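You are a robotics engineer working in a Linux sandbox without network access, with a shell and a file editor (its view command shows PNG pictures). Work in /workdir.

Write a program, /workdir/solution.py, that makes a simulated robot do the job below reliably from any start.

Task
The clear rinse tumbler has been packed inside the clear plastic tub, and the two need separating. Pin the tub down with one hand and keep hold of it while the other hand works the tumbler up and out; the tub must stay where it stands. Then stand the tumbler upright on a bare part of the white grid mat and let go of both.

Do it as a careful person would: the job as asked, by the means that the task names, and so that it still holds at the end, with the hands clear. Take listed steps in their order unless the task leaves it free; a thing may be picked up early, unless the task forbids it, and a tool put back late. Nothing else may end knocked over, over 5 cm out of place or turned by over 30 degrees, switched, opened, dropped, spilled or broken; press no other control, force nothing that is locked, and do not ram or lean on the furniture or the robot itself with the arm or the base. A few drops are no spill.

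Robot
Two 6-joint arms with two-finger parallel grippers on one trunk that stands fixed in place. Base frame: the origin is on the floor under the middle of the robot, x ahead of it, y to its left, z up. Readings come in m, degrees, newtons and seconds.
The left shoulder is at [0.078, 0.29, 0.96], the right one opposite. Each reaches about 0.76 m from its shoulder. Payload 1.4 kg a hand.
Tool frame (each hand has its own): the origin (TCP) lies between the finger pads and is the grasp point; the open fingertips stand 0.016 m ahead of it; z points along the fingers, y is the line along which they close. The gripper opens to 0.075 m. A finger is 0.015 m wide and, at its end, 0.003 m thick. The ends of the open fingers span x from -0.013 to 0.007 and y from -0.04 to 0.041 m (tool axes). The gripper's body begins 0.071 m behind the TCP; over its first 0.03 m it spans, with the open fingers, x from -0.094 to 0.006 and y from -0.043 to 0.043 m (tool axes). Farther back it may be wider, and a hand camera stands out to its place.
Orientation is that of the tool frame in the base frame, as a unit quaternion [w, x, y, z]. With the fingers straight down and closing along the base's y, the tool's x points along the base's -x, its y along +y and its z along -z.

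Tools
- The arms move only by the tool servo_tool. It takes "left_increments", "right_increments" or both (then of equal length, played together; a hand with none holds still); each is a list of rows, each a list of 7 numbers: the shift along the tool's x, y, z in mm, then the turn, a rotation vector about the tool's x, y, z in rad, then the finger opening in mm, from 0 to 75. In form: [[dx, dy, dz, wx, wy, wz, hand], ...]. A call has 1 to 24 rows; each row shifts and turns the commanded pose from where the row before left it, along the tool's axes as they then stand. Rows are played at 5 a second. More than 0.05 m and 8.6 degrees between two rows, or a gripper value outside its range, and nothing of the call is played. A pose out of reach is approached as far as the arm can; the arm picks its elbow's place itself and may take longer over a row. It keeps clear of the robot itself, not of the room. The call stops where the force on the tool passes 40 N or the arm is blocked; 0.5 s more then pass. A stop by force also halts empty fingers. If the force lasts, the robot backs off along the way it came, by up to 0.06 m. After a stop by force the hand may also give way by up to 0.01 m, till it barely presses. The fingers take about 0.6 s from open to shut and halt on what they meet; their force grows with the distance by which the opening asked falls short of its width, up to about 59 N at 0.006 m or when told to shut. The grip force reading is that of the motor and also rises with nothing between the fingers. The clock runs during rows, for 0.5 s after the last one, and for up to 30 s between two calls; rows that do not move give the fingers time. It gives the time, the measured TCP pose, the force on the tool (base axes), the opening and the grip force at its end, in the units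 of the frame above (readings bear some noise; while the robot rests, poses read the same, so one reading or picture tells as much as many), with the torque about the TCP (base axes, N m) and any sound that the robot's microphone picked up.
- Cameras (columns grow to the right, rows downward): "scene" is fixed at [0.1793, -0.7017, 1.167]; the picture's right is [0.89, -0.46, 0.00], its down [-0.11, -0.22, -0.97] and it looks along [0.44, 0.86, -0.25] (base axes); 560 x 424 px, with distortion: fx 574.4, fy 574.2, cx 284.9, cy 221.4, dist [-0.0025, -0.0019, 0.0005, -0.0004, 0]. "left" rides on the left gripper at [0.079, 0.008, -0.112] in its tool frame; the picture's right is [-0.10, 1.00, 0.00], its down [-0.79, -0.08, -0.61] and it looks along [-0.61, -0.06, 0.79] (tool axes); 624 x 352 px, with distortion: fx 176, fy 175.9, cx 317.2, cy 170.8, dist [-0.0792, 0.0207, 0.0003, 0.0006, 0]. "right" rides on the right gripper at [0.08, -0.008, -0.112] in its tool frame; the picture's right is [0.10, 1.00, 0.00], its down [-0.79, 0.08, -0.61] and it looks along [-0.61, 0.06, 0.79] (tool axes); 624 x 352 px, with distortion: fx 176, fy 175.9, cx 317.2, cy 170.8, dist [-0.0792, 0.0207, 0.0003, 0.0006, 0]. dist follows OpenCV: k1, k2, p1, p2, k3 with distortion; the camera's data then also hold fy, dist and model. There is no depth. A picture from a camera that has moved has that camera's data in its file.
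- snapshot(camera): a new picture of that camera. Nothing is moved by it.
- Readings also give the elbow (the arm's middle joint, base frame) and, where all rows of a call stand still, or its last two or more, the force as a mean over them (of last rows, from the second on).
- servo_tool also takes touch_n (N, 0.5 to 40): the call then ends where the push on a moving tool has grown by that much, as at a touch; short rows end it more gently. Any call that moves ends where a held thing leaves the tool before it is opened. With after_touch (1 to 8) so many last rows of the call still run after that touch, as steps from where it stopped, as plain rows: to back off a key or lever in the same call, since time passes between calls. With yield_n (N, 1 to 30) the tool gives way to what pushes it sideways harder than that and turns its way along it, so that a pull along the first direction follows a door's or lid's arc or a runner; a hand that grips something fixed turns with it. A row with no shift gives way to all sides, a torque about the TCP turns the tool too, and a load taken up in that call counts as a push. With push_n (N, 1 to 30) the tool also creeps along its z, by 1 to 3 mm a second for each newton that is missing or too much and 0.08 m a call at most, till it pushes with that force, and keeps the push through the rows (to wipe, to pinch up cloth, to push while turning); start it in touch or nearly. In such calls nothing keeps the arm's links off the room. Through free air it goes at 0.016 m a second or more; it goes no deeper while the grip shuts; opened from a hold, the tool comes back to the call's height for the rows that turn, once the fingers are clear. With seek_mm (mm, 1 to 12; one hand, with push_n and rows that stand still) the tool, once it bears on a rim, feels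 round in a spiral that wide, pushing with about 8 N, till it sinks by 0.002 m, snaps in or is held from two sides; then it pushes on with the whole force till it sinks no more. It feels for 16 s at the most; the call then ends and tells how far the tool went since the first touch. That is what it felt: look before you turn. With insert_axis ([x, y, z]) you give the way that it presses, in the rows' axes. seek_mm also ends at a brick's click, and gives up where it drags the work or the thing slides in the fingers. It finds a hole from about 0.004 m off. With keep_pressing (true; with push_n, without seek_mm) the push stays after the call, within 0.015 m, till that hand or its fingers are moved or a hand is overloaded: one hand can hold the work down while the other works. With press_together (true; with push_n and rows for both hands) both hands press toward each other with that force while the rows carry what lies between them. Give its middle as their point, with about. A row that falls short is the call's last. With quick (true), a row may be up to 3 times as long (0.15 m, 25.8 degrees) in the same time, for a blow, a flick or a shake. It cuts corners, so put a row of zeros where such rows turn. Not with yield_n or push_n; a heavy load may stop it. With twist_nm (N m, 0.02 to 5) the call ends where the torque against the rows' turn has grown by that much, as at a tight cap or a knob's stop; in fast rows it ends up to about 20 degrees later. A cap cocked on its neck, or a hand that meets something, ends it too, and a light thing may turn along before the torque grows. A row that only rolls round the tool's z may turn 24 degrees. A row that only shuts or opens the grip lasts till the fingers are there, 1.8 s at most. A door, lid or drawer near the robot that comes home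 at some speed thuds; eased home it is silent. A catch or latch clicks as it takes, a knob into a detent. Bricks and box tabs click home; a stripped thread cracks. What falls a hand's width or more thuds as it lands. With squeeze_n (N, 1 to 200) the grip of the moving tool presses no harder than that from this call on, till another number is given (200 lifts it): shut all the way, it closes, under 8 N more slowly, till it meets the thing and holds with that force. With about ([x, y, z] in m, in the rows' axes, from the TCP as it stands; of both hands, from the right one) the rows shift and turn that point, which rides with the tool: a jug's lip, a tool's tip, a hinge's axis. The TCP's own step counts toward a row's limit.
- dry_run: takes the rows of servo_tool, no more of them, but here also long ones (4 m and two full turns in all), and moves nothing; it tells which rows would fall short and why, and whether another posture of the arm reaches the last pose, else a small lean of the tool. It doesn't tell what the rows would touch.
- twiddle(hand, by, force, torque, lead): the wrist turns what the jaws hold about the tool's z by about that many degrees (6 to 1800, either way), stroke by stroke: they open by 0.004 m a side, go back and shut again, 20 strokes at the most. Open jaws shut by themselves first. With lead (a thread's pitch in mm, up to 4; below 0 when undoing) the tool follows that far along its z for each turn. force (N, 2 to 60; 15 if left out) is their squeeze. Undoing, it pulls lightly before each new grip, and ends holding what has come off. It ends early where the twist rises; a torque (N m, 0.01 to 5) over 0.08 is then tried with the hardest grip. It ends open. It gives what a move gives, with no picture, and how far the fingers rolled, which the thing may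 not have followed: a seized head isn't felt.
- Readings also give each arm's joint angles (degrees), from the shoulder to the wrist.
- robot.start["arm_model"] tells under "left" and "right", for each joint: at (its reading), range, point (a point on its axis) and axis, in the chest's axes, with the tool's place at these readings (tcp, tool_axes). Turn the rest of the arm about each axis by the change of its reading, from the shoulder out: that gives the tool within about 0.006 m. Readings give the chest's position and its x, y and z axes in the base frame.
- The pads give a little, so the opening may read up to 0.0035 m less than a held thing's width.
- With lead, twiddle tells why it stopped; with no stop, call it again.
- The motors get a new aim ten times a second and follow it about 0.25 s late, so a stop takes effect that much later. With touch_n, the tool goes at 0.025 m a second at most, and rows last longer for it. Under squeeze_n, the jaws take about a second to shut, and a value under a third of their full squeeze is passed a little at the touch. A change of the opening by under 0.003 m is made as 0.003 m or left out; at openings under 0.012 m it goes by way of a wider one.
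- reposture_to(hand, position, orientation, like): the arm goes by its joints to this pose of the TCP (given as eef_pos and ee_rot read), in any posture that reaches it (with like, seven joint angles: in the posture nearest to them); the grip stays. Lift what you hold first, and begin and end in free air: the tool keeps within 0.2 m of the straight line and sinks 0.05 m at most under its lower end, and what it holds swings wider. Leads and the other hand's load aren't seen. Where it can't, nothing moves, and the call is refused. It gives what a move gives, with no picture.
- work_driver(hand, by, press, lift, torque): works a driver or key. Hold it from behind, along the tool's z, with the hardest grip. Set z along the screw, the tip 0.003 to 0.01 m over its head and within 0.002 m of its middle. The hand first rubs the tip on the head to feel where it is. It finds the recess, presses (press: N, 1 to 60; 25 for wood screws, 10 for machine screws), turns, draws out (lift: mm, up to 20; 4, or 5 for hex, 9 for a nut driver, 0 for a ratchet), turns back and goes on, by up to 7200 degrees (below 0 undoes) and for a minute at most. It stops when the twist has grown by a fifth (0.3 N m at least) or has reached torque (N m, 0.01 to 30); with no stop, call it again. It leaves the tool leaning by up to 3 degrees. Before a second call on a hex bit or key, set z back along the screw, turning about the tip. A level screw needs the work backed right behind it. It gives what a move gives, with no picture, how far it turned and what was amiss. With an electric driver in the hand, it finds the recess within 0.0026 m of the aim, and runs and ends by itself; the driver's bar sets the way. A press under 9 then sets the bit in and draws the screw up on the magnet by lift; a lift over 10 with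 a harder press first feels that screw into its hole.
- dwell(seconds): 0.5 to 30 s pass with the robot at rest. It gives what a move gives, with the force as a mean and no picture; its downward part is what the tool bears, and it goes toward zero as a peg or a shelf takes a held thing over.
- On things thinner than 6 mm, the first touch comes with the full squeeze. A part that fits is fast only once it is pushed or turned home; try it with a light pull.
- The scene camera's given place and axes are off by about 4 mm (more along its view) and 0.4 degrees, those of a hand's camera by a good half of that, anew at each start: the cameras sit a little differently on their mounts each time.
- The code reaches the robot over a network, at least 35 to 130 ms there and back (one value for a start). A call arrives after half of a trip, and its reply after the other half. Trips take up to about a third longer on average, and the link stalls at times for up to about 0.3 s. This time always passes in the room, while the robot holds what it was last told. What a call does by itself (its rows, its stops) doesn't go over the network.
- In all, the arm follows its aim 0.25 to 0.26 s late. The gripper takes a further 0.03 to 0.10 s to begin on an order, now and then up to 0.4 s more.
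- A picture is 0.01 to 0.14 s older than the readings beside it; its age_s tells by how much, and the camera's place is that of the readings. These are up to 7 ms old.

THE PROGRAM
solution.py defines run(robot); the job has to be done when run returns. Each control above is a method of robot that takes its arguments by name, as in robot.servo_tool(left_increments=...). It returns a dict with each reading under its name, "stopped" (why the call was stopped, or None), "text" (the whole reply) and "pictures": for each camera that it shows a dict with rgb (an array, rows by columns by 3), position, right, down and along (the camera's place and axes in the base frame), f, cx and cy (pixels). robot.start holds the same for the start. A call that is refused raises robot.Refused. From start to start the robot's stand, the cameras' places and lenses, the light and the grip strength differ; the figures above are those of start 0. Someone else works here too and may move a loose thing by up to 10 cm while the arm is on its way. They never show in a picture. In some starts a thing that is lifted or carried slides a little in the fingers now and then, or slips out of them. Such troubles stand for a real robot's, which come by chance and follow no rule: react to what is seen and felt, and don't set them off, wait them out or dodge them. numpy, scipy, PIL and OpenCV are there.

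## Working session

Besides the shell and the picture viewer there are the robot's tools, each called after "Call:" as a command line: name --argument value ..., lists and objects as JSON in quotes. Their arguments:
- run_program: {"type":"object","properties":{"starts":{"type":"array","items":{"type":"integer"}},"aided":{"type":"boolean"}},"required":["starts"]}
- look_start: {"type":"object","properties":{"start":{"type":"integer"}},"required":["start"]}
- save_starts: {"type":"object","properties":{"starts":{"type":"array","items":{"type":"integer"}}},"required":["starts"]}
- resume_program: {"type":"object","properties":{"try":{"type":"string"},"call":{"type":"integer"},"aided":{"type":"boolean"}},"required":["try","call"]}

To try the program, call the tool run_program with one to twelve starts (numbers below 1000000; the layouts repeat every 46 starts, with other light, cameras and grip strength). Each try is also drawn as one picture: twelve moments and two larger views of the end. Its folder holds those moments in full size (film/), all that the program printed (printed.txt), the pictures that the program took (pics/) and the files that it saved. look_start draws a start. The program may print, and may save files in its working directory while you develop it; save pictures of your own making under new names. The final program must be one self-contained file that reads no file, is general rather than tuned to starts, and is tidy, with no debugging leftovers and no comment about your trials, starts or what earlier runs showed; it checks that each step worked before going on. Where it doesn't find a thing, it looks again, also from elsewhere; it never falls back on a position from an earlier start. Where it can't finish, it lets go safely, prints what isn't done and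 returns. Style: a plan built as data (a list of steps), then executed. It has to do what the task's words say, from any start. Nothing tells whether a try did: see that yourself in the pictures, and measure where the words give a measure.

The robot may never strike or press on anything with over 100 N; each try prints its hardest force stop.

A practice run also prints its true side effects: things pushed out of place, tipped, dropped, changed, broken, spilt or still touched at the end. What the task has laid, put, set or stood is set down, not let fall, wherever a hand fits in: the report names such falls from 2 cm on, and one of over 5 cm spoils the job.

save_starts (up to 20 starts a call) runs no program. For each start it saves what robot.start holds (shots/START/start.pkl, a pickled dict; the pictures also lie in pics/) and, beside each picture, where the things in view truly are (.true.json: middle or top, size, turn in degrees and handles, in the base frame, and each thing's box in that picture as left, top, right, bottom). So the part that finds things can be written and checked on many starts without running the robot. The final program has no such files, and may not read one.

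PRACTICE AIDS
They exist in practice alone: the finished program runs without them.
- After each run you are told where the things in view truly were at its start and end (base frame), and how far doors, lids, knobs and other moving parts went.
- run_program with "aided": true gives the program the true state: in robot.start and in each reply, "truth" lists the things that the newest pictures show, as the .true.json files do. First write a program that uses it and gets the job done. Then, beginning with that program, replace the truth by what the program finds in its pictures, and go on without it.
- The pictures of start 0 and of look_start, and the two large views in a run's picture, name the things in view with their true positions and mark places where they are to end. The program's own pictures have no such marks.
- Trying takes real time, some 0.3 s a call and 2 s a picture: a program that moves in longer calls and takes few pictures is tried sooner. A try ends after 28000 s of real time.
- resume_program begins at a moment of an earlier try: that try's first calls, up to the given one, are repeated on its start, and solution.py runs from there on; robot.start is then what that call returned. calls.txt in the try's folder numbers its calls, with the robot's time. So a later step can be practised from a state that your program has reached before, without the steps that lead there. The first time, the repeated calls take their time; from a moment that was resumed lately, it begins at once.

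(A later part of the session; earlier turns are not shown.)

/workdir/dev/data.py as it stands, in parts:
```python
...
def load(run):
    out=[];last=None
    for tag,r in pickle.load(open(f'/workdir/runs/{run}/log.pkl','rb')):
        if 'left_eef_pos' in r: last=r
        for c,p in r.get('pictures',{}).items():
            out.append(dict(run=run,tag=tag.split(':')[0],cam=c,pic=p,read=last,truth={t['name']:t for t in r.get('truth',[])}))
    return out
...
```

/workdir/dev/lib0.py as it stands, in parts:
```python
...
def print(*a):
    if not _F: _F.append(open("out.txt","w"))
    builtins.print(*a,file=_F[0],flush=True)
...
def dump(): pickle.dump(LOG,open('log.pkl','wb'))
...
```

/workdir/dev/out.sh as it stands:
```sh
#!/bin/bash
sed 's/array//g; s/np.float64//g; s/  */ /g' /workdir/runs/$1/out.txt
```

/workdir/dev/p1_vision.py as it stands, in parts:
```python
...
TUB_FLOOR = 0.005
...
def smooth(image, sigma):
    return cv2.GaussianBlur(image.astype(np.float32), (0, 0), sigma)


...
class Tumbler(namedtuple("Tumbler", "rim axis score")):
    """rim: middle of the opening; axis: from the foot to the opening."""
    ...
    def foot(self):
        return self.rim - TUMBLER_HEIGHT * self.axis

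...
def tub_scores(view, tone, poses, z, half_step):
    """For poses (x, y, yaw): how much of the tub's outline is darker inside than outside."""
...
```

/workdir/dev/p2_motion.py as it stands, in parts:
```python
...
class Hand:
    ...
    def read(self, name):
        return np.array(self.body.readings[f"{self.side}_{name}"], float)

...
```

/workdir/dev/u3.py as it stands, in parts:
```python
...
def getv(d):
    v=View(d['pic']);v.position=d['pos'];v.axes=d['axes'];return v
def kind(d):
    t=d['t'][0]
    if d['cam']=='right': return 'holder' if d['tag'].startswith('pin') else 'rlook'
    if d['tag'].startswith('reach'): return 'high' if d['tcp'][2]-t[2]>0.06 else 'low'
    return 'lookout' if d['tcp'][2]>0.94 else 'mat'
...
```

```bash
cd /workdir; cat > dev/u4.py <<'EOF'
exec(open('/workdir/dev/u3.py').read().split("def work")[0])
def ell(n): return cv2.getStructuringElement(cv2.MORPH_ELLIPSE,(n,n))
def tones(v):
    t=smooth(v.tone,0.8)
    yield 'plain',t,1.3
    c=cv2.morphologyEx(smooth(v.tone,0.6),cv2.MORPH_CLOSE,ell(5)); yield 'close5',smooth(c,.6),1.5
    c=cv2.morphologyEx(smooth(v.tone,0.6),cv2.MORPH_CLOSE,ell(7)); yield 'close7',smooth(c,.6),1.5
    o=cv2.morphologyEx(smooth(v.tone,0.6),cv2.MORPH_OPEN,ell(3));c=cv2.morphologyEx(o,cv2.MORPH_CLOSE,ell(7)); yield 'o3c7',smooth(c,.6),1.5
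    o=cv2.morphologyEx(smooth(v.tone,0.6),cv2.MORPH_OPEN,ell(3));c=cv2.morphologyEx(o,cv2.MORPH_CLOSE,ell(7)); yield 'o3c7w',smooth(c,1),2.5
    m=np.log(cv2.medianBlur(v.grey.astype(np.uint8),7).astype(np.float32)+12); yield 'med7',smooth(m,.7),2
YAW=np.radians(np.r_[np.arange(-180,-20,6),np.arange(-20,20,1),np.arange(20,180,6)]);OFF=np.arange(0.0,0.043,0.002)
def work(o):
    out=[]
    for d in o:
        T=d['truth']
        if T.get('box for scraps',{}).get('yaw',90)not in(90,91,89):continue
        if len(T)==2 and abs(T['box for scraps']['centre'][1]-T['brush glass']['centre'][1])>.04: continue
        v=getv(d);t=Tumbler(*d['t'])
        y,f=np.meshgrid(YAW-np.pi/2,OFF,indexing='ij');y=y.ravel();f=f.ravel()
        poses=np.stack([t.foot[0]+f*np.cos(y),t.foot[1]+f*np.sin(y),y],1)
        out.append((d['run'],kind(d),{n:tub_scores(v,tn,poses,t.lowest-TUB_FLOOR,h).reshape(len(YAW),-1).astype(np.float32) for n,tn,h in tones(v)}))
    return out
if __name__=='__main__':
    with mp.Pool(2) as p: R=sum(p.map(work,O),[])
    pickle.dump((YAW,OFF,R),open('/workdir/dev/tubmaps.pkl','wb'))
EOF
cat > dev/u5.py <<'EOF'
import pickle,numpy as np
np.set_printoptions(precision=2,suppress=True,linewidth=200)
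YAW,OFF,R=pickle.load(open('/workdir/dev/tubmaps.pkl','rb'));Y=np.degrees(YAW)
def res(m):
    i,j=np.unravel_index(m.argmax(),m.shape);near=(abs(Y)<=4)[:,None]&(abs(OFF-.025)<.005)
    far=(abs(Y)>12)[:,None]|(abs(OFF-.025)>.012)
    return Y[i],OFF[j]*1000-25,m[near].max(),m[near].max()-m[far].max()
for k in ('lookout','mat','high','low','holder','sum'):
  for n in R[0][2]:
    if k=='sum':
        X=[]
        for run in sorted({r[0] for r in R}):
            ms=[[r[2][n] for r in R if r[0]==run and r[1]==kk][:1] for kk in('lookout','high','low','holder')];ms=sum(ms,[])
            X.append(res(np.mean(ms,0)))
        X=np.array(X)
    else: X=np.array([res(r[2][n]) for r in R if r[1]==k])
    print(f'{k:8}{n:7}',len(X),'yaw',np.percentile(X[:,0],[0,5,50,95,100]),'off',np.percentile(X[:,1],[0,50,100]),'score',np.percentile(X[:,2],[0,50]),'margin',np.percentile(X[:,3],[0,5,50]))
EOF
time OMP_NUM_THREADS=1 python dev/u4.py; python dev/u5.py
```

```text
lookout plain   123 yaw [-4. -3. -1.  3.  4.] off [-3. -1.  1.] score [0.44 0.7 ] margin [0.01 0.04 0.16]
lookout close5  123 yaw [-4. -3. -1.  1.  2.] off [-5. -1.  1.] score [0.45 0.68] margin [0.03 0.05 0.16]
lookout close7  123 yaw [-4. -3. -1.  1.  2.] off [-3. -1.  1.] score [0.43 0.62] margin [0.03 0.05 0.16]
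lookout o3c7    123 yaw [-4. -3. -1.  1.  1.] off [-3. -1.  1.] score [0.45 0.64] margin [0.03 0.05 0.16]
lookout o3c7w   123 yaw [-7.  -6.  -2.   0.9 44. ] off [-25.  -3.   3.] score [0.5  0.69] margin [-0.02  0.03  0.11]
lookout med7    123 yaw [-5. -5. -1.  1.  2.] off [-5. -3.  1.] score [0.5  0.71] margin [0.01 0.04 0.13]
mat     plain   27 yaw [-2.  -1.7  2.  18.7 86. ] off [-9. -1.  1.] score [0.26 0.38] margin [-0.03 -0.02  0.02]
mat     close5  27 yaw [-2.  -1.7  1.  19.  19. ] off [-9. -1.  1.] score [0.31 0.39] margin [-0.05 -0.04  0.03]
mat     close7  27 yaw [-2.  -1.   1.  19.7 68. ] off [-11.  -1.   9.] score [0.3  0.37] margin [-0.04 -0.03  0.  ]
mat     o3c7    27 yaw [-2.  -1.   2.  53.6 68. ] off [-11.  -5.   3.] score [0.26 0.35] margin [-0.06 -0.05 -0.01]
mat     o3c7w   27 yaw [-3. -3.  3. 20. 26.] off [-11.  -7.  -1.] score [0.31 0.41] margin [-0.1  -0.07 -0.02]
mat     med7    27 yaw [-2.  -1.   3.  24.2 26. ] off [-9. -3. -1.] score [0.33 0.4 ] margin [-0.07 -0.06  0.  ]
high    plain   61 yaw [-2. -1.  0.  1.  1.] off [-5. -1.  1.] score [0.42 0.71] margin [0.06 0.17 0.28]
high    close5  61 yaw [-10.  -1.   0.   1.   2.] off [-5. -1.  5.] score [0.4  0.69] margin [0.01 0.13 0.25]
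high    close7  61 yaw [-10.  -1.   0.   1.   2.] off [-5. -1.  5.] score [0.38 0.66] margin [-0.02  0.12  0.25]
high    o3c7    61 yaw [-10.  -1.   0.   2.   2.] off [-5. -1.  1.] score [0.37 0.68] margin [-0.02  0.16  0.26]
high    o3c7w   61 yaw [-11.  -1.   0.   2.   2.] off [-5.  1.  3.] score [0.39 0.75] margin [-0.08  0.09  0.23]
high    med7    61 yaw [-2. -1.  1.  2. 26.] off [-5. -1.  1.] score [0.37 0.74] margin [-0.06  0.09  0.25]
low     plain   58 yaw [-1.   -1.    0.5   2.15  4.  ] off [-5. -1.  1.] score [0.37 0.6 ] margin [0.02 0.12 0.22]
low     close5  58 yaw [-1. -1.  0.  2.  4.] off [-5. -1.  3.] score [0.34 0.59] margin [0.02 0.13 0.2 ]
low     close7  58 yaw [-1.   -1.    0.    1.15  3.  ] off [-5. -1.  3.] score [0.33 0.57] margin [0.01 0.12 0.19]
low     o3c7    58 yaw [-1.   -1.    0.    1.15  3.  ] off [-5. -1.  3.] score [0.34 0.56] margin [0.01 0.1  0.17]
low     o3c7w   58 yaw [-2. -1.  0.  1.  2.] off [-5. -1.  3.] score [0.4  0.59] margin [0.   0.03 0.09]
low     med7    58 yaw [-2. -1.  0.  2.  3.] off [-5. -1.  3.] score [0.41 0.61] margin [0.04 0.08 0.14]
holder  plain   67 yaw [-5. -4. -1.  4.  4.] off [-3.  1.  1.] score [0.39 0.58] margin [0.01 0.06 0.14]
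holder  close5  67 yaw [-8.  -6.7 -3.   0.   2. ] off [-7.  1. 11.] score [0.39 0.53] margin [-0.03  0.02  0.09]
holder  close7  67 yaw [-8. -6. -3.  3.  5.] off [-7.  1.  3.] score [0.3  0.48] margin [-0.03  0.02  0.08]
holder  o3c7    67 yaw [-6. -5. -2.  4.  4.] off [-5.  1. 11.] score [0.36 0.51] margin [-0.02  0.04  0.09]
holder  o3c7w   67 yaw [-9. -7. -4. -1.  2.] off [-5.  1. 13.] score [0.47 0.62] margin [-0.05 -0.01  0.08]
holder  med7    67 yaw [-7. -6. -3.  2.  2.] off [-5.  1.  9.] score [0.51 0.66] margin [0.   0.04 0.13]
sum     plain   56 yaw [-2. -1.  0.  1.  3.] off [-1. -1.  1.] score [0.41 0.59] margin [0.1  0.16 0.2 ]
sum     close5  56 yaw [-3. -2.  0.  1.  3.] off [-1. -1.  1.] score [0.41 0.58] margin [0.06 0.14 0.18]
sum     close7  56 yaw [-2.   -1.25  0.    1.    1.  ] off [-1. -1.  1.] score [0.39 0.55] margin [0.04 0.12 0.17]
sum     o3c7    56 yaw [-2. -1.  0.  1.  1.] off [-1. -1.  1.] score [0.4  0.57] margin [0.05 0.14 0.19]
sum     o3c7w   56 yaw [-6.   -2.25 -1.    0.25  1.  ] off [-3. -1.  1.] score [0.45 0.63] margin [-0.    0.09  0.17]
sum     med7    56 yaw [-7.   -2.25  0.    1.    2.  ] off [-3. -1.  1.] score [0.43 0.65] margin [0.02 0.11 0.2 ]
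real	1m17.776s
user	2m21.561s
sys	0m0.462s
```

```bash
cd /workdir; for s in 152 155 150; do echo == $s; dev/out.sh 032_start$s | sed -n '/INJECT/,$p' | grep -v look | cut -c1-175 | head -$([ $s = 150 ] && echo 14 || echo 45); done
```

```text
== 152
INJECT over place /workdir/runs/032_start152 bru[0.572, 0.164, 0.893] y91.0 t2 box[0.444, -0.03, 0.79] y92.0 t0
INJECT w 0.0065 bru[0.572, 0.165, 0.891] y91.0 t1 box[0.444, -0.03, 0.79] y92.0 t0
INJECT w 0.0 bru[0.573, 0.165, 0.808] y91.0 t0 box[0.444, -0.03, 0.79] y92.0 t0
TROUBLE carry it to the mat the tumbler has left the fingers
 #48 87.0 l move [0.5812 0.1966 0.9356] e[ 3.3 -0.7 2. ] [-0.2 -0.7 -0. ] F[-1.7, 0.1, 0.3] w0.0 g40.9 bru[0.573, 0.165, 0.808] y91.0 t0 box[0.444, -0.03, 0.79] y92.0 t0
 #49 88.6 l open [0.5811 0.1964 0.9344] F[-4.5, 0.9, -0.7] w0.0259 g0.1 bru[0.573, 0.165, 0.808] y91.0 t0 box[0.444, -0.03, 0.79] y92.0 t0
STEP find the tumbler
 sight [0.5806 0.163 0.8609] [-3.5 0.1] 0.85 [ 0.447 -0.0224 0.7612] [ 0.025 -1. ] 0.78
STEP find a bare part of the mat
STEP reach for the tumbler
 #51 90.9 l move [0.579 0.1987 0.9433] e[ 2.9 -0.9 -4.2] [-0.1 -0.2 0.1] F[-0.9, -0.8, -2.5] w0.0259 g0.0 bru[0.573, 0.165, 0.808] y91.0 t0 box[0.444, -0.03, 0.79] y92.0 t0
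 sight [0.5765 0.1637 0.8637] [-0. 0.] 0.88 [ 0.447 -0.0224 0.7612] [ 0.025 -1. ] 0.78
 tilt 32.0
 #53 93.0 l move [0.5724 0.2007 0.9041] e[1.1 0.3 5.3] [ 0.1 -0.8 -0.2] F[-0.1, -0.5, 1.9] w0.0259 g0.1 bru[0.573, 0.165, 0.808] y91.0 t0 box[0.444, -0.03, 0.79] y92.0 t0
 close [0.579 0.1622 0.8602] [-2.6 -0. ] 0.83 [ 2.4 -1.5 -3.6]
 #55 95.9 l move [0.573 0.2 0.856] e[-1.3 1.1 -3. ] [-0.1 0.4 0.1] F[1.9, -1.4, 1.1] w0.0259 g0.0 bru[0.573, 0.165, 0.808] y91.0 t0 box[0.444, -0.03, 0.79] y92.0 t0
 #56 97.1 l move [0.5735 0.1999 0.8462] e[-0.8 1. -0.8] [0. 0.1 0.1] F[-2.1, -0.2, 1.4] w0.0259 g0.0 bru[0.573, 0.165, 0.808] y91.0 t0 box[0.444, -0.03, 0.79] y92.0 t0
STEP pin the tub
STEP take hold of the tumbler
 #57 98.2 l pinch [0.5737 0.2002 0.846 ] F[1.4, -0.5, 2.6] w0.0054 g53.3 bru[0.574, 0.166, 0.809] y92.0 t2 box[0.444, -0.03, 0.79] y92.0 t0
 gap 99
STEP draw the tumbler out
 #58 100.7 l move [0.5698 0.2023 0.8895] e[-3.9 2.1 -6.5] [0.6 1.3 0.2] F[-0.4, -0.3, -4.7] w0.0054 g53.0 bru[0.569, 0.169, 0.85] y93.0 t2 box[0.444, -0.03, 0.79] y92.0 t0
 #59 102.5 l move [0.5686 0.2021 0.924 ] e[-1.2 -0.2 1.3] [-0.3 -0.3 -0.1] F[-1.1, 0.1, -5.1] w0.0054 g53.3 bru[0.567, 0.166, 0.886] y92.0 t3 box[0.444, -0.03, 0.79] y92.0 t0
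STEP carry it to the mat
 #60 104.8 l move [0.5139 0.1218 0.9247] e[0.7 0.6 2. ] [-0.2 0.3 0.1] F[5.7, -2.8, -2.1] w0.0054 g53.2 bru[0.513, 0.091, 0.885] y93.0 t3 box[0.444, -0.03, 0.79] y92.0 t0
 room 0.0451 0.7725 [0.5705 0.1675 0.7725]
 #62 107.3 l move [0.5741 0.1994 0.9258] e[ 2.9 -1.8 3.1] [ 0.2 -0.6 -0.2] F[-6.8, 0.9, -3.8] w0.0054 g53.1 bru[0.574, 0.163, 0.888] y92.0 t2 box[0.444, -0.03, 0.79] y92.0 t0
STEP set it down
 #63 108.8 l move [0.569 0.2018 0.8842] e[-2.2 0.6 0.9] [-0.2 0.3 0.1] F[0.3, -0.9, -2.5] w0.0054 g53.0 bru[0.569, 0.166, 0.847] y93.0 t3 box[0.444, -0.03, 0.79] y92.0 t0
 mat z 0.7716 0.7692
 #65 110.9 l move [0.5696 0.2034 0.8618] e[-1.6 2.2 -3.8] [-0.1 0.4 0.3] F[-1.2, 0.8, -1.1] w0.0054 g52.8 bru[0.57, 0.171, 0.824] y94.0 t2 box[0.444, -0.03, 0.79] y92.0 t0
 #66 113.0 l move [0.5733 0.2001 0.8506] e[ 2.1 -1.1 3. ] [ 0.2 -0.3 -0. ] F[0.8, 1.0, -0.8] w0.0054 g52.9 bru[0.574, 0.168, 0.812] y93.0 t2 box[0.444, -0.03, 0.79] y92.0 t0
 down 3 0.3 3.0 bru[0.574, 0.168, 0.812] y
 #67 114.8 l move [0.574 0.2002 0.8471] e[ 2.8 -1. 4.5] [ 0.1 -0.4 -0. ] F[1.5, -0.1, 1.3] w0.0054 g53.0 bru[0.575, 0.168, 0.809] y93.0 t1 box[0.444, -0.03, 0.79] y92.0 t0
 down 8 2.4 4.5 bru[0.575, 0.168, 0.809] y
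 #68 116.6 l move [0.5739 0.2004 0.8467] e[ 2.7 -0.8 9.1] [ 0.1 -0.7 0.1] F[1.1, 0.6, 4.0] w0.0054 g53.1 bru[0.575, 0.168, 0.809] y93.0 t1 box[0.444, -0.03, 0.79] y92.0 t0
 down 13 5.1 9.1 bru[0.575, 0.168, 0.809] y
 #69 117.8 l move [0.5739 0.2001 0.8463] e[ 0. -0.3 -0.4] [ 0.3 0. -0. ] F[2.2, 0.2, 3.7] w0.0054 g52.8 bru[0.575, 0.168, 0.809] y93.0 t1 box[0.444, -0.03, 0.79] y92.0 t0
STEP let go of the tumbler
 #70 119.3 l open [0.5754 0.1998 0.8463] F[0.0, -0.2, 1.6] w0.0263 g0.1 bru[0.574, 0.167, 0.808] y93.0 t0 box[0.444, -0.03, 0.79] y92.0 t0
 #71 121.3 l move [0.5789 0.1979 0.8836] e[ 3.5 -1.9 -2.7] [ 0. -0.6 0. ] F[0.0, 0.0, -2.5] w0.0263 g0.1 bru[0.574, 0.167, 0.808] y93.0 t0 box[0.444, -0.03, 0.79] y92.0 t0
 #72 122.9 l move [0.5413 0.1999 0.9438] e[ 1.2 -0. 2. ] [-0.1 -0.4 -0.4] F[6.2, -1.5, -0.4] w0.0263 g0.1 bru[0.574, 0.167, 0.808] y93.0 t0 box[0.444, -0.03, 0.79] y92.0 t0
 sight [0.5817 0.1633 0.8637] [-3.4 -0.3] 0.8 [ 0.447 -0.0224 0.7612] [ 0.025 -1. ] 0.78
 stands [ 5.2 -1.2 2.4] 3.4
== 155
INJECT over place /workdir/runs/032_start155 bru[0.564, 0.218, 0.893] y88.0 t1 box[0.445, 0.021, 0.79] y91.0 t0
INJECT w 0.0067 bru[0.564, 0.219, 0.891] y87.0 t1 box[0.445, 0.021, 0.79] y91.0 t0
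INJECT w 0.0 bru[0.565, 0.22, 0.808] y87.0 t0 box[0.445, 0.021, 0.79] y91.0 t0
TROUBLE carry it to the mat the tumbler has left the fingers
 #47 82.7 l move [0.5741 0.2536 0.9228] e[ 4.3 -0.2 2.7] [-0.1 -1. 0. ] F[-2.7, 0.0, 1.0] w0.0 g34.4 bru[0.565, 0.22, 0.808] y87.0 t0 box[0.445, 0.021, 0.79] y91.0 t0
 #48 84.2 l open [0.5741 0.2539 0.9218] F[-4.4, 0.1, -0.5] w0.0259 g0.1 bru[0.565, 0.22, 0.808] y87.0 t0 box[0.445, 0.021, 0.79] y91.0 t0
STEP find the tumbler
 sight [0.5696 0.2216 0.8474] [-2.5 -0.1] 0.86 [0.4419 0.0206 0.7631] [ 0.004 -1. ] 0.83
STEP find a bare part of the mat
STEP reach for the tumbler
 #50 86.5 l move [0.57 0.2581 0.9326] e[ 4.3 -0.4 -1.7] [-0. -0.6 -0. ] F[0.1, -0.5, -1.0] w0.0259 g0.0 bru[0.565, 0.22, 0.808] y87.0 t0 box[0.445, 0.021, 0.79] y91.0 t0
 sight [0.5674 0.2215 0.8505] [-0. 0.] 0.88 [0.4419 0.0206 0.7631] [ 0.004 -1. ] 0.83
 tilt 32.0
 #52 88.6 l move [0.5621 0.2584 0.8867] e[-0.8 0.1 1.1] [ 0.1 -0.1 0. ] F[-2.5, -0.5, 0.6] w0.0259 g0.0 bru[0.565, 0.22, 0.808] y87.0 t0 box[0.445, 0.021, 0.79] y91.0 t0
 close [0.5662 0.2204 0.8488] [-0. 0.] 0.71 [-1.2 -1.1 -1.8]
 #54 91.3 l move [0.5618 0.2577 0.8489] e[0.1 0.5 1.1] [-0.3 -0.2 -0.1] F[-0.3, -0.4, 1.8] w0.0259 g0.1 bru[0.565, 0.22, 0.808] y87.0 t0 box[0.445, 0.021, 0.79] y91.0 t0
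 #55 92.5 l move [0.5626 0.2579 0.8368] e[0.9 0.7 1. ] [-0.2 -0.2 -0.1] F[-0.1, 0.5, 1.5] w0.0259 g0.0 bru[0.565, 0.22, 0.808] y87.0 t0 box[0.445, 0.021, 0.79] y91.0 t0
STEP pin the tub
STEP take hold of the tumbler
 #56 93.6 l pinch [0.563 0.2576 0.8361] F[0.4, -0.3, 2.4] w0.0059 g49.6 bru[0.564, 0.222, 0.809] y86.0 t2 box[0.445, 0.021, 0.79] y91.0 t0
 gap 99
STEP draw the tumbler out
 #57 96.0 l move [0.5593 0.2583 0.8828] e[-3.7 0.7 -3.3] [0.1 0.7 0.1] F[-1.3, -0.2, -4.6] w0.0059 g50.2 bru[0.56, 0.223, 0.854] y86.0 t1 box[0.445, 0.021, 0.79] y91.0 t0
 #58 97.8 l move [0.5595 0.2587 0.9129] e[0.2 0.4 0.1] [ 0. -0.1 -0. ] F[1.0, -0.4, -4.0] w0.0059 g50.0 bru[0.56, 0.224, 0.884] y86.0 t1 box[0.446, 0.021, 0.79] y91.0 t0
STEP carry it to the mat
 #59 100.2 l move [0.5043 0.1759 0.9138] e[1. 0.6 1. ] [-0.1 0.1 0.1] F[9.7, -2.4, -1.8] w0.0059 g50.0 bru[0.505, 0.139, 0.886] y86.0 t2 box[0.446, 0.021, 0.79] y91.0 t0
 room 0.054 0.759 [0.572 0.22 0.759]
 #61 102.8 l move [0.5627 0.2541 0.9163] e[-0.3 -1.2 3.5] [0.1 0.3 0. ] F[-4.4, -0.5, -2.4] w0.0059 g49.9 bru[0.563, 0.217, 0.889] y85.0 t2 box[0.446, 0.021, 0.79] y92.0 t0
STEP set it down
 #62 104.3 l move [0.5616 0.2551 0.8729] e[-1.4 -0.2 -0.1] [ 0.1 -0.1 -0.2] F[-1.4, -0.9, -1.3] w0.0056 g50.0 bru[0.566, 0.217, 0.845] y87.0 t6 box[0.446, 0.021, 0.79] y92.0 t
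 mat z 0.7598 0.759
 #64 106.3 l move [0.5635 0.2552 0.8537] e[ 0.5 -0.1 -0.1] [-0.3 -0. 0. ] F[0.3, -0.3, -0.9] w0.0056 g49.9 bru[0.569, 0.219, 0.825] y88.0 t5 box[0.446, 0.021, 0.79] y92.0 t0
 #65 108.7 l move [0.5641 0.2555 0.8394] e[1.1 0.2 3.6] [-0.2 -0.3 0.1] F[0.5, 0.8, 1.6] w0.0056 g50.0 bru[0.569, 0.219, 0.811] y88.0 t6 box[0.446, 0.021, 0.79] y91.0 t0
 down 3 2.5 3.6 bru[0.569, 0.219, 0.811] y
 #66 110.5 l move [0.564 0.2553 0.8392] e[ 1. -0. 8.4] [-0.3 -0.4 0. ] F[3.0, -0.6, 3.5] w0.0056 g50.2 bru[0.569, 0.219, 0.811] y88.0 t6 box[0.446, 0.021, 0.79] y91.0 t0
 down 8 4.4 8.4 bru[0.569, 0.219, 0.811] y
 #67 112.4 l move [0.5639 0.2547 0.8387] e[ 0.9 -0.6 12.9] [-0.1 -0.5 -0.1] F[1.0, 1.1, 5.9] w0.0056 g50.2 bru[0.569, 0.219, 0.811] y88.0 t6 box[0.446, 0.021, 0.79] y91.0 t0
 down 13 6.8 12.9 bru[0.569, 0.219, 0.811] y
 #68 113.6 l move [0.5637 0.255 0.8387] e[-0.2 0.3 0. ] [0. 0. 0.] F[-1.1, 0.3, 3.6] w0.0056 g49.9 bru[0.57, 0.219, 0.811] y88.0 t6 box[0.446, 0.021, 0.79] y91.0 t0
STEP let go of the tumbler
 #69 115.5 l open [0.5642 0.2557 0.8391] F[1.4, 0.1, -0.2] w0.0266 g0.0 bru[0.574, 0.219, 0.808] y91.0 t0 box[0.446, 0.021, 0.79] y92.0 t0
 #70 117.5 l move [0.5678 0.2561 0.875 ] e[ 3.6 0.4 -4.1] [ 0.1 -0.6 0.1] F[1.0, -0.1, -2.6] w0.0266 g0.1 bru[0.574, 0.219, 0.808] y91.0 t0 box[0.446, 0.021, 0.79] y92.0 t0
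 #71 119.1 l move [0.5302 0.2594 0.9353] e[0.7 0.3 1.8] [-0. -0.7 0.1] F[4.9, -0.8, 0.5] w0.0266 g0.0 bru[0.574, 0.219, 0.808] y91.0 t0 box[0.446, 0.021, 0.79] y92.0 t0
 sight [0.5746 0.2164 0.8497] [-0. 0.] 0.81 [0.4419 0.0206 0.7631] [ 0.004 -1. ] 0.83
 stands [ 7.1 -2.1 -1.3] 0.0
== 150
INJECT over tub /workdir/runs/032_start150 bru[0.438, 0.047, 0.888] y83.0 t2 box[0.444, 0.016, 0.79] y91.0 t0
INJECT w 0.0066 bru[0.437, 0.047, 0.89] y83.0 t0 box[0.445, 0.016, 0.79] y91.0 t0
INJECT w 0.0 bru[0.452, 0.044, 0.842] y95.0 t41 box[0.445, 0.016, 0.79] y91.0 t0
TROUBLE carry it to the mat the tumbler has left the fingers
 #40 71.7 l move [0.4485 0.0776 0.9356] e[ 3.9 -1.4 7.5] [-0.5 -1.2 -0.4] F[3.8, -2.6, 0.2] w0.0 g37.7 bru[0.452, 0.044, 0.842] y95.0 t41 box[0.445, 0.016, 0.79] y91.0 t0
 #41 73.4 l open [0.4475 0.0769 0.9357] F[-2.2, 1.5, -2.3] w0.026 g0.0 bru[0.452, 0.044, 0.842] y95.0 t41 box[0.445, 0.016, 0.79] y91.0 t0
STEP find the tumbler
 #43 76.5 l move [0.3937 0.1378 0.9722] e[ 3.7 -2.2 2.2] [-0.2 -1. 0. ] F[2.5, -2.9, 0.4] w0.026 g0.0 bru[0.452, 0.044, 0.842] y95.0 t41 box[0.445, 0.016, 0.79] y91.0 t0
 #45 79.3 l move [0.3303 0.1793 1.0006] e[ 0.3 -0.7 0.6] [ 0.1 0.1 -0.1] F[4.6, -3.0, 1.9] w0.026 g0.0 bru[0.452, 0.044, 0.842] y95.0 t41 box[0.445, 0.016, 0.79] y91.0 t0
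 #47 82.7 l move [0.4683 0.1815 0.9684] e[-1.7 1.5 -1.6] [-0. 0.3 -0.1] F[-1.9, 0.7, -0.3] w0.026 g0.0 bru[0.452, 0.044, 0.842] y95.0 t41 box[0.445, 0.016, 0.79] y91.0 t0
TROUBLE find the tumbler no standing tumbler is to be seen
 #49 85.5 l open [0.4685 0.1814 0.9684] F[-3.6, 0.4, -1.0] w0.026 g0.1 bru[0.452, 0.044, 0.842] y95.0 t41 box[0.445, 0.016, 0.79] y91.0 t0
STEP find the tumbler
 #51 88.6 l move [0.3914 0.1404 0.9706] e[1.4 0.4 0.6] [ 0. -0.3 -0.2] F[3.5, -0.8, 2.0] w0.026 g0.1 bru[0.452, 0.044, 0.842] y95.0 t41 box[0.445, 0.016, 0.79] y91.0 t0
```

View /workdir/runs/032_start150/film.png

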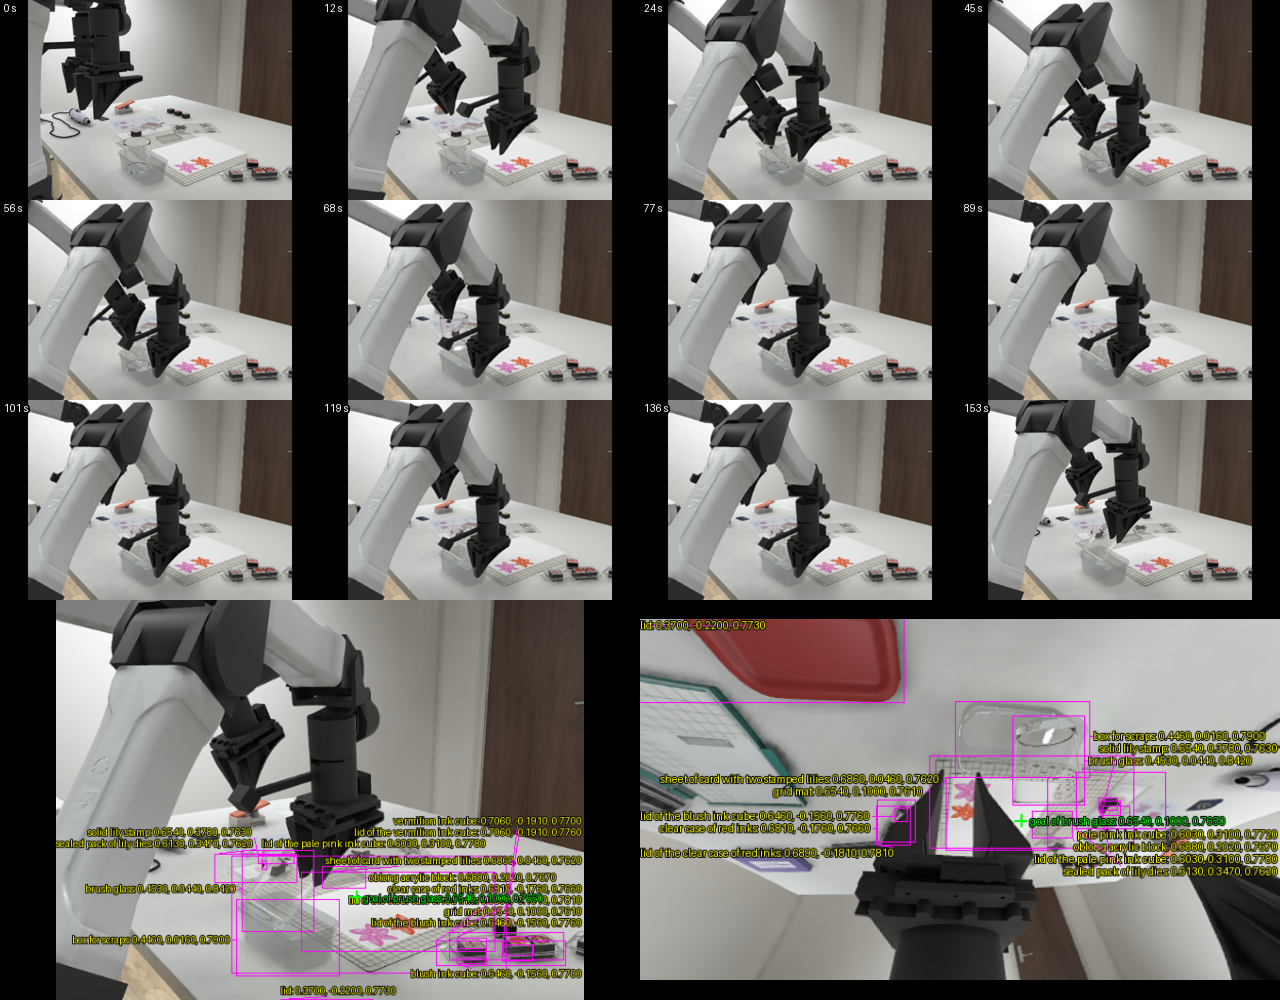

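```bash
cd /workdir; cat > dev/u6.py <<'EOF'
import pickle,numpy as np
np.set_printoptions(precision=2,suppress=True,linewidth=200)
YAW,OFF,R=pickle.load(open('/workdir/dev/tubmaps.pkl','rb'));Y=np.degrees(YAW)
def res(m,w):
    i,j=np.unravel_index(m.argmax(),m.shape)
    W=np.maximum(m-m.max()+w,0)*(abs(Y-Y[i])<10)[:,None];W/=W.sum()
    far=(abs(Y)>12)[:,None]|(abs(OFF-.025)>.012)
    return W.sum(1)@Y,W.sum(0)@OFF*1000-25,m.max(),m.max()-m[far].max()
for combo in (('lookout',),('lookout','high'),('lookout','high','low'),('high','low'),('lookout','high','low','holder'),('mat','high'),('lookout','mat','high')):
  for w in (0.001,0.05):
    X=[]
    for run in sorted({r[0] for r in R}):
        ms=[[r[2]['plain'] for r in R if r[0]==run and r[1]==kk][:2 if kk=='holder' else 1] for kk in combo];ms=sum(ms,[])
        if ms: X.append(res(np.mean(ms,0),w))
    X=np.array(X)
    print(f'{"+".join(combo):24}',w,len(X),'yaw',np.percentile(X[:,0],[0,5,50,95,100]),'off',np.percentile(X[:,1],[0,50,100]),'score',np.percentile(X[:,2],[0,50]),'margin',np.percentile(X[:,3],[0,5,50]))
EOF
python dev/u6.py; echo; grep -h " r pinch" runs/0[23]*/out.txt | grep -o " w0\.[0-9]*" | sort | uniq -c | tr '\n' ' '; echo; grep -h " l pinch" runs/0[23]*/out.txt | grep -o " w0\.[0-9]*" | sort | uniq -c | tr '\n' ' '; echo; grep -l "left the" runs/*/out.txt; cat dev/slide.py
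```

```text
lookout                  0.001 56 yaw [-3. -3. -1.  3.  4.] off [-3. -1.  1.] score [0.46 0.69] margin [0.04 0.05 0.17]
lookout                  0.05 56 yaw [-2.92 -2.65 -0.61  1.87  3.94] off [-2.98 -1.08  1.17] score [0.46 0.69] margin [0.04 0.05 0.17]
lookout+high             0.001 56 yaw [-1. -1.  0.  1.  1.] off [-1. -1.  1.] score [0.42 0.69] margin [0.1  0.16 0.23]
lookout+high             0.05 56 yaw [-1.43 -1.02  0.13  1.03  1.59] off [-1.55 -1.    0.78] score [0.42 0.69] margin [0.1  0.16 0.23]
lookout+high+low         0.001 56 yaw [-1. -1.  0.  1.  1.] off [-1. -1.  1.] score [0.4  0.66] margin [0.1  0.18 0.23]
lookout+high+low         0.05 56 yaw [-0.94 -0.56  0.22  1.05  1.25] off [-1.4  -0.92  0.63] score [0.4  0.66] margin [0.1  0.18 0.23]
high+low                 0.001 56 yaw [-1.  0.  0.  1.  1.] off [-1. -1.  1.] score [0.39 0.64] margin [0.11 0.18 0.26]
high+low                 0.05 56 yaw [-0.95 -0.47  0.41  1.31  1.49] off [-1.  -0.9  1. ] score [0.39 0.64] margin [0.11 0.18 0.26]
lookout+high+low+holder  0.001 56 yaw [-2.   -1.25  0.    1.    3.  ] off [-1. -1.  1.] score [0.41 0.57] margin [0.11 0.16 0.19]
lookout+high+low+holder  0.05 56 yaw [-1.94 -0.75 -0.09  1.44  1.95] off [-1.62 -0.03  1.  ] score [0.41 0.57] margin [0.11 0.16 0.19]
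mat+high                 0.001 56 yaw [-1. -1.  0.  1.  2.] off [-1. -1.  1.] score [0.4  0.58] margin [0.08 0.13 0.22]
mat+high                 0.05 56 yaw [-1.45 -0.55  0.36  1.53  1.72] off [-2.44 -1.   -0.  ] score [0.4  0.58] margin [0.08 0.13 0.22]
lookout+mat+high         0.001 56 yaw [-1. -1.  0.  1.  1.] off [-1. -1. -1.] score [0.4  0.61] margin [0.09 0.13 0.21]
lookout+mat+high         0.05 56 yaw [-1.16 -0.85  0.1   1.04  1.53] off [-2.35 -1.   -0.22] score [0.4  0.61] margin [0.09 0.13 0.21]

      1  w0.0057       7  w0.0059       1  w0.006       3  w0.0061       7  w0.0062       2  w0.0063       1  w0.0064       5  w0.0065       1  w0.0066       3  w0.0067       1  w0.0068       1  w0.007       1  w0.0076       1  w0.008       1  w0.0082       2  w0.0084       2  w0.0087       1  w0.0088       1  w0.0101       1  w0.0107       1  w0.0112       1  w0.0114       1  w0.0117 
      1  w0.0048       2  w0.005       1  w0.0051       4  w0.0053       2  w0.0054       3  w0.0055       5  w0.0056       2  w0.0057       3  w0.0058      10  w0.0059       5  w0.006       2  w0.0061       2  w0.0062       1  w0.0064       1  w0.0065       1  w0.0066       1  w0.0068       1  w0.0074       1  w0.0077       1  w0.0078       1  w0.008       1  w0.0087       1  w0.0096 
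runs/014_start110/out.txt
runs/015_start110/out.txt
runs/020_start116/out.txt
runs/026_start132/out.txt
runs/032_start150/out.txt
runs/032_start151/out.txt
runs/032_start152/out.txt
runs/032_start153/out.txt
runs/032_start154/out.txt
runs/032_start155/out.txt
import sys,glob,re,numpy as np
for d in sorted(sum([glob.glob(f'/workdir/runs/{a}_*') for a in sys.argv[1:]],[])):
    o=[];step='';last=None
    for l in open(d+'/out.txt'):
        if l.startswith('STEP'):step=l.split()[1]
        m=re.search(r'#(\d+) ([\d.]+) l (\w+) \[(.*?)\] .* w([\d.]+) g.*bru(\[.*?\]) y([-\d.]+) t(\d+)',l)
        if m and step in('take','draw','carry','set'):
            rel=(float(m[4].split()[2])-eval(m[6])[2])*1000;w=float(m[5])*1000
            if last is None or m[3]=='pinch' or abs(rel-last[0])>2.5 or abs(w-last[1])>0.25:
                o.append(f"{step[:2]}@{m[2]}:{rel:.0f}/w{w:.1f}/t{m[8]}/z{eval(m[6])[2]*1000-808:.0f}");last=rel,w
        if 'TROUBLE' in l:o.append('!')
    print(d[-12:-9],d[-3:],' '.join(o))
```

```bash
cd /workdir; grep " r pinch" runs/0[23]*/out.txt | sed 's/  */ /g' | grep -E "w0\.0(08|09|1)" | cut -c1-200; python dev/slide.py 020 026 027 028 031 032 | awk 'length>40' | cut -c1-260
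```

```text
runs/025_start117/out.txt: #19 25.4 r pinch [ 0.3913 -0.0991 0.8054] F[-3.2, -1.5, -0.3] w0.0084 g41.8 
runs/025_start125/out.txt: #20 27.4 r pinch [ 0.433 -0.1043 0.8096] F[0.5, 0.2, 0.0] w0.008 g40.3 
runs/025_start127/out.txt: #21 30.3 r pinch [ 0.4428 -0.1049 0.8054] F[1.5, 0.2, 0.4] w0.0088 g40.1 
runs/026_start127/out.txt: #22 31.1 r pinch [ 0.4437 -0.106 0.8069] F[-0.8, -0.9, 2.6] w0.0101 g42.5 bru[0.459, -0.006, 0.813] y81.0 t0 box[0.455, -0.031, 0.79] y81.0 t0
runs/027_start132/out.txt: #20 28.0 r pinch [ 0.4261 -0.1009 0.8134] F[2.6, 0.6, 1.3] w0.0087 g41.5 bru[0.432, -0.008, 0.814] y96.0 t3 box[0.435, -0.035, 0.79] y96.0 t0
runs/027_start134/out.txt: #20 28.5 r pinch [ 0.4238 -0.1051 0.8079] F[2.8, 0.6, 2.1] w0.0114 g43.1 bru[0.425, -0.004, 0.812] y102.0 t0 box[0.43, -0.028, 0.79] y102.0 t0
runs/027_start135/out.txt: #22 29.6 r pinch [ 0.4313 -0.0993 0.8096] F[3.7, 0.2, 0.4] w0.0082 g41.3 bru[0.438, -0.007, 0.812] y94.0 t0 box[0.44, -0.032, 0.79] y94.0 t0
runs/027_start137/out.txt: #19 26.3 r pinch [ 0.4242 -0.1027 0.8074] F[-1.7, -0.9, 2.2] w0.0112 g43.2 bru[0.424, -0.005, 0.812] y102.0 t0 box[0.429, -0.029, 0.79] y102.0 t0
runs/027_start138/out.txt: #34 46.1 r pinch [ 0.4773 -0.1002 0.8142] F[3.4, 0.7, 2.3] w0.0107 g41.1 bru[0.484, -0.006, 0.813] y98.0 t1 box[0.488, -0.031, 0.79] y98.0 t0
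runs/028_start127/out.txt: #20 29.3 r pinch [ 0.4398 -0.1043 0.803 ] F[-0.1, -0.1, 2.0] w0.0084 g42.1 bru[0.453, -0.005, 0.812] y86.0 t0 box[0.451, -0.03, 0.79] y86.0 t0
runs/031_start140/out.txt: #22 29.1 r pinch [ 0.4399 -0.0552 0.8022] F[0.2, -0.3, 2.8] w0.0087 g39.3 bru[0.453, 0.042, 0.812] y86.0 t0 box[0.451, 0.017, 0.79] y86.0 t0
runs/032_start153/out.txt: #24 34.7 r pinch [ 0.4745 -0.0998 0.81 ] F[-0.7, 0.3, 1.1] w0.0117 g42.1 bru[0.478, 0.002, 0.815] y102.0 t10 box[0.484, -0.027, 0.79] y102.0 t0
020 116 ta@29.4:29/w5.6/t4/z6 dr@44.2:32/w5.6/t4/z12 ! ca@75.2:126/w25.9/t0/z0 ta@85.9:35/w4.8/t2/z1 ca@94.0:43/w4.4/t3/z66 se@98.3:40/w4.4/t1/z30
020 117 ! ta@49.3:32/w5.3/t2/z6 dr@55.5:34/w5.3/t2/z9 se@101.0:33/w5.0/t2/z1
020 118 ta@29.2:31/w5.6/t4/z6 dr@57.7:34/w5.4/t3/z15
020 121 ta@30.1:42/w5.0/t3/z5 ca@68.5:45/w5.0/t0/z75 ca@71.3:42/w5.0/t2/z81
026 127 ta@34.9:24/w6.2/t5/z7 dr@38.5:24/w5.5/t5/z9 dr@58.6:36/w4.2/t3/z13
026 128 ta@29.6:35/w5.5/t5/z5 dr@44.1:37/w5.3/t4/z11
026 129 ta@31.8:39/w6.0/t4/z5 dr@51.9:41/w5.9/t3/z13 ca@81.3:42/w5.6/t1/z78 se@85.6:41/w5.3/t2/z28
026 130 ta@29.7:29/w6.8/t4/z5 dr@33.2:28/w5.3/t6/z7 dr@80.9:39/w4.8/t4/z50
026 131 ta@31.0:23/w5.3/t5/z5 dr@34.6:24/w5.0/t5/z7 dr@71.5:47/w2.6/t2/z59 ca@75.3:39/w2.6/t14/z63 ca@78.9:53/w2.6/t11/z77 se@80.9:58/w2.3/t6/z22 se@83.1:55/w2.3/t2/z10 se@87.5:52/w2.3/t0/z0
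026 132 ta@32.8:37/w5.9/t4/z6 dr@39.2:40/w5.9/t3/z9 dr@50.4:40/w5.6/t3/z13 ca@75.4:70/w2.5/t6/z50 ca@78.0:70/w1.9/t25/z46 ! ca@79.4:70/w2.2/t26/z39 ca@81.0:112/w26.0/t0/z-2 ta@91.4:37/w5.0/t3/z-1
027 130 ta@29.7:27/w5.5/t3/z6 dr@52.7:30/w5.3/t3/z12
027 132 ta@31.6:38/w7.7/t3/z8 dr@35.3:40/w6.8/t2/z9 dr@38.3:41/w6.2/t1/z10 dr@41.3:41/w5.9/t1/z11 ca@78.0:40/w5.6/t2/z95 ca@80.9:42/w5.3/t7/z95
027 134 ta@31.9:28/w8.7/t2/z6 dr@35.7:30/w5.1/t1/z8 ca@83.0:27/w5.0/t4/z118 ! ! ! ! ! se@230.4:24/w5.0/t9/z55 ! ! ca@246.7:33/w5.0/t5/z119 ca@261.0:100/w26.0/t1/z0
027 135 ta@33.1:35/w6.6/t2/z5 dr@36.7:37/w5.9/t1/z7 ca@76.5:43/w4.7/t4/z77
027 136 ta@31.3:31/w5.7/t3/z5 dr@71.5:34/w5.3/t3/z76
027 137 ta@29.6:38/w7.8/t1/z5 dr@33.2:40/w6.1/t1/z7 dr@36.3:40/w5.4/t1/z9 ca@76.8:40/w5.1/t6/z97
027 138 ! ta@49.6:24/w9.6/t4/z7 dr@53.2:26/w6.3/t1/z9 dr@56.4:26/w5.6/t1/z10 ca@98.4:29/w5.6/t2/z110 ca@101.8:15/w5.6/t13/z150 ! ! ! ! ! ! ca@107.1:166/w26.3/t2/z-1
028 127 ta@33.4:18/w5.9/t6/z6 dr@36.7:20/w5.5/t5/z8 dr@69.5:23/w5.1/t6/z52
028 132 ta@32.6:36/w5.9/t3/z6 dr@38.7:39/w5.9/t2/z9 dr@69.5:39/w5.6/t3/z26 se@85.8:38/w5.3/t3/z1
028 137 ta@30.4:34/w6.0/t5/z6 dr@33.6:37/w5.3/t5/z7 se@78.9:39/w4.8/t4/z4
028 138 ! ! ! ta@72.6:12/w5.6/t15/z10 dr@75.8:12/w5.2/t15/z11 dr@107.5:25/w5.2/t2/z79 ca@111.3:15/w5.2/t3/z89 ! ca@112.5:26/w5.2/t2/z73 ! ! ! ca@118.3:23/w5.2/t2/z25 ca@126.9:23/w26.3/t1/z0 ca@128.9:56/w26.3/t1/z0 ca@130.5:115/w26.3/t1/z0
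031 138 ta@35.1:19/w7.4/t3/z6 dr@43.8:22/w7.0/t2/z10 ca@82.4:20/w5.9/t5/z85
031 140 ta@32.6:38/w5.3/t5/z6 dr@35.9:40/w5.0/t6/z7
031 141 ta@31.5:28/w6.5/t4/z5 dr@34.7:30/w6.1/t4/z7
031 143 ta@32.9:41/w6.1/t2/z5 dr@36.2:44/w5.9/t1/z7
031 148 ta@33.1:44/w5.9/t3/z5 dr@36.3:46/w5.6/t2/z7
032 150 ta@32.9:25/w6.4/t6/z9 dr@36.3:27/w5.9/t5/z10 ! ca@71.7:94/w0.0/t41/z34 ca@73.4:94/w26.0/t41/z34 ! ! ! ! ! !
032 151 ta@32.1:34/w5.9/t4/z5 dr@71.5:37/w5.8/t1/z75 ca@74.1:34/w5.8/t2/z86 ! ca@80.5:125/w0.0/t1/z0 ca@82.0:125/w26.0/t1/z0 ta@91.6:33/w5.1/t3/z2 dr@94.0:35/w5.1/t2/z43 se@100.6:32/w5.1/t4/z42
032 152 ta@31.7:39/w5.8/t2/z5 dr@65.5:41/w5.8/t1/z16 ca@77.1:37/w5.4/t3/z87 ! ca@87.0:128/w0.0/t0/z0 ca@88.6:126/w25.9/t0/z0 ta@98.2:37/w5.4/t2/z1 dr@100.7:39/w5.4/t2/z42
032 153 ! ta@38.2:20/w8.0/t1/z9 dr@41.5:19/w7.0/t2/z11 dr@58.0:19/w6.6/t3/z14 ! dr@72.2:71/w26.0/t22/z14 dr@74.2:109/w26.0/t22/z14 dr@75.7:159/w26.0/t22/z14 ! ! ! ! !
032 154 ta@29.4:30/w6.1/t3/z5 ! ca@81.2:125/w0.0/t3/z0 ca@83.0:125/w26.0/t3/z0 ta@93.2:33/w5.9/t4/z1
032 155 ta@31.9:25/w5.9/t3/z5 ! ca@82.7:115/w0.0/t0/z0 ca@84.2:114/w25.9/t0/z0 ta@93.6:27/w5.9/t2/z1 se@104.3:28/w5.6/t6/z37
```

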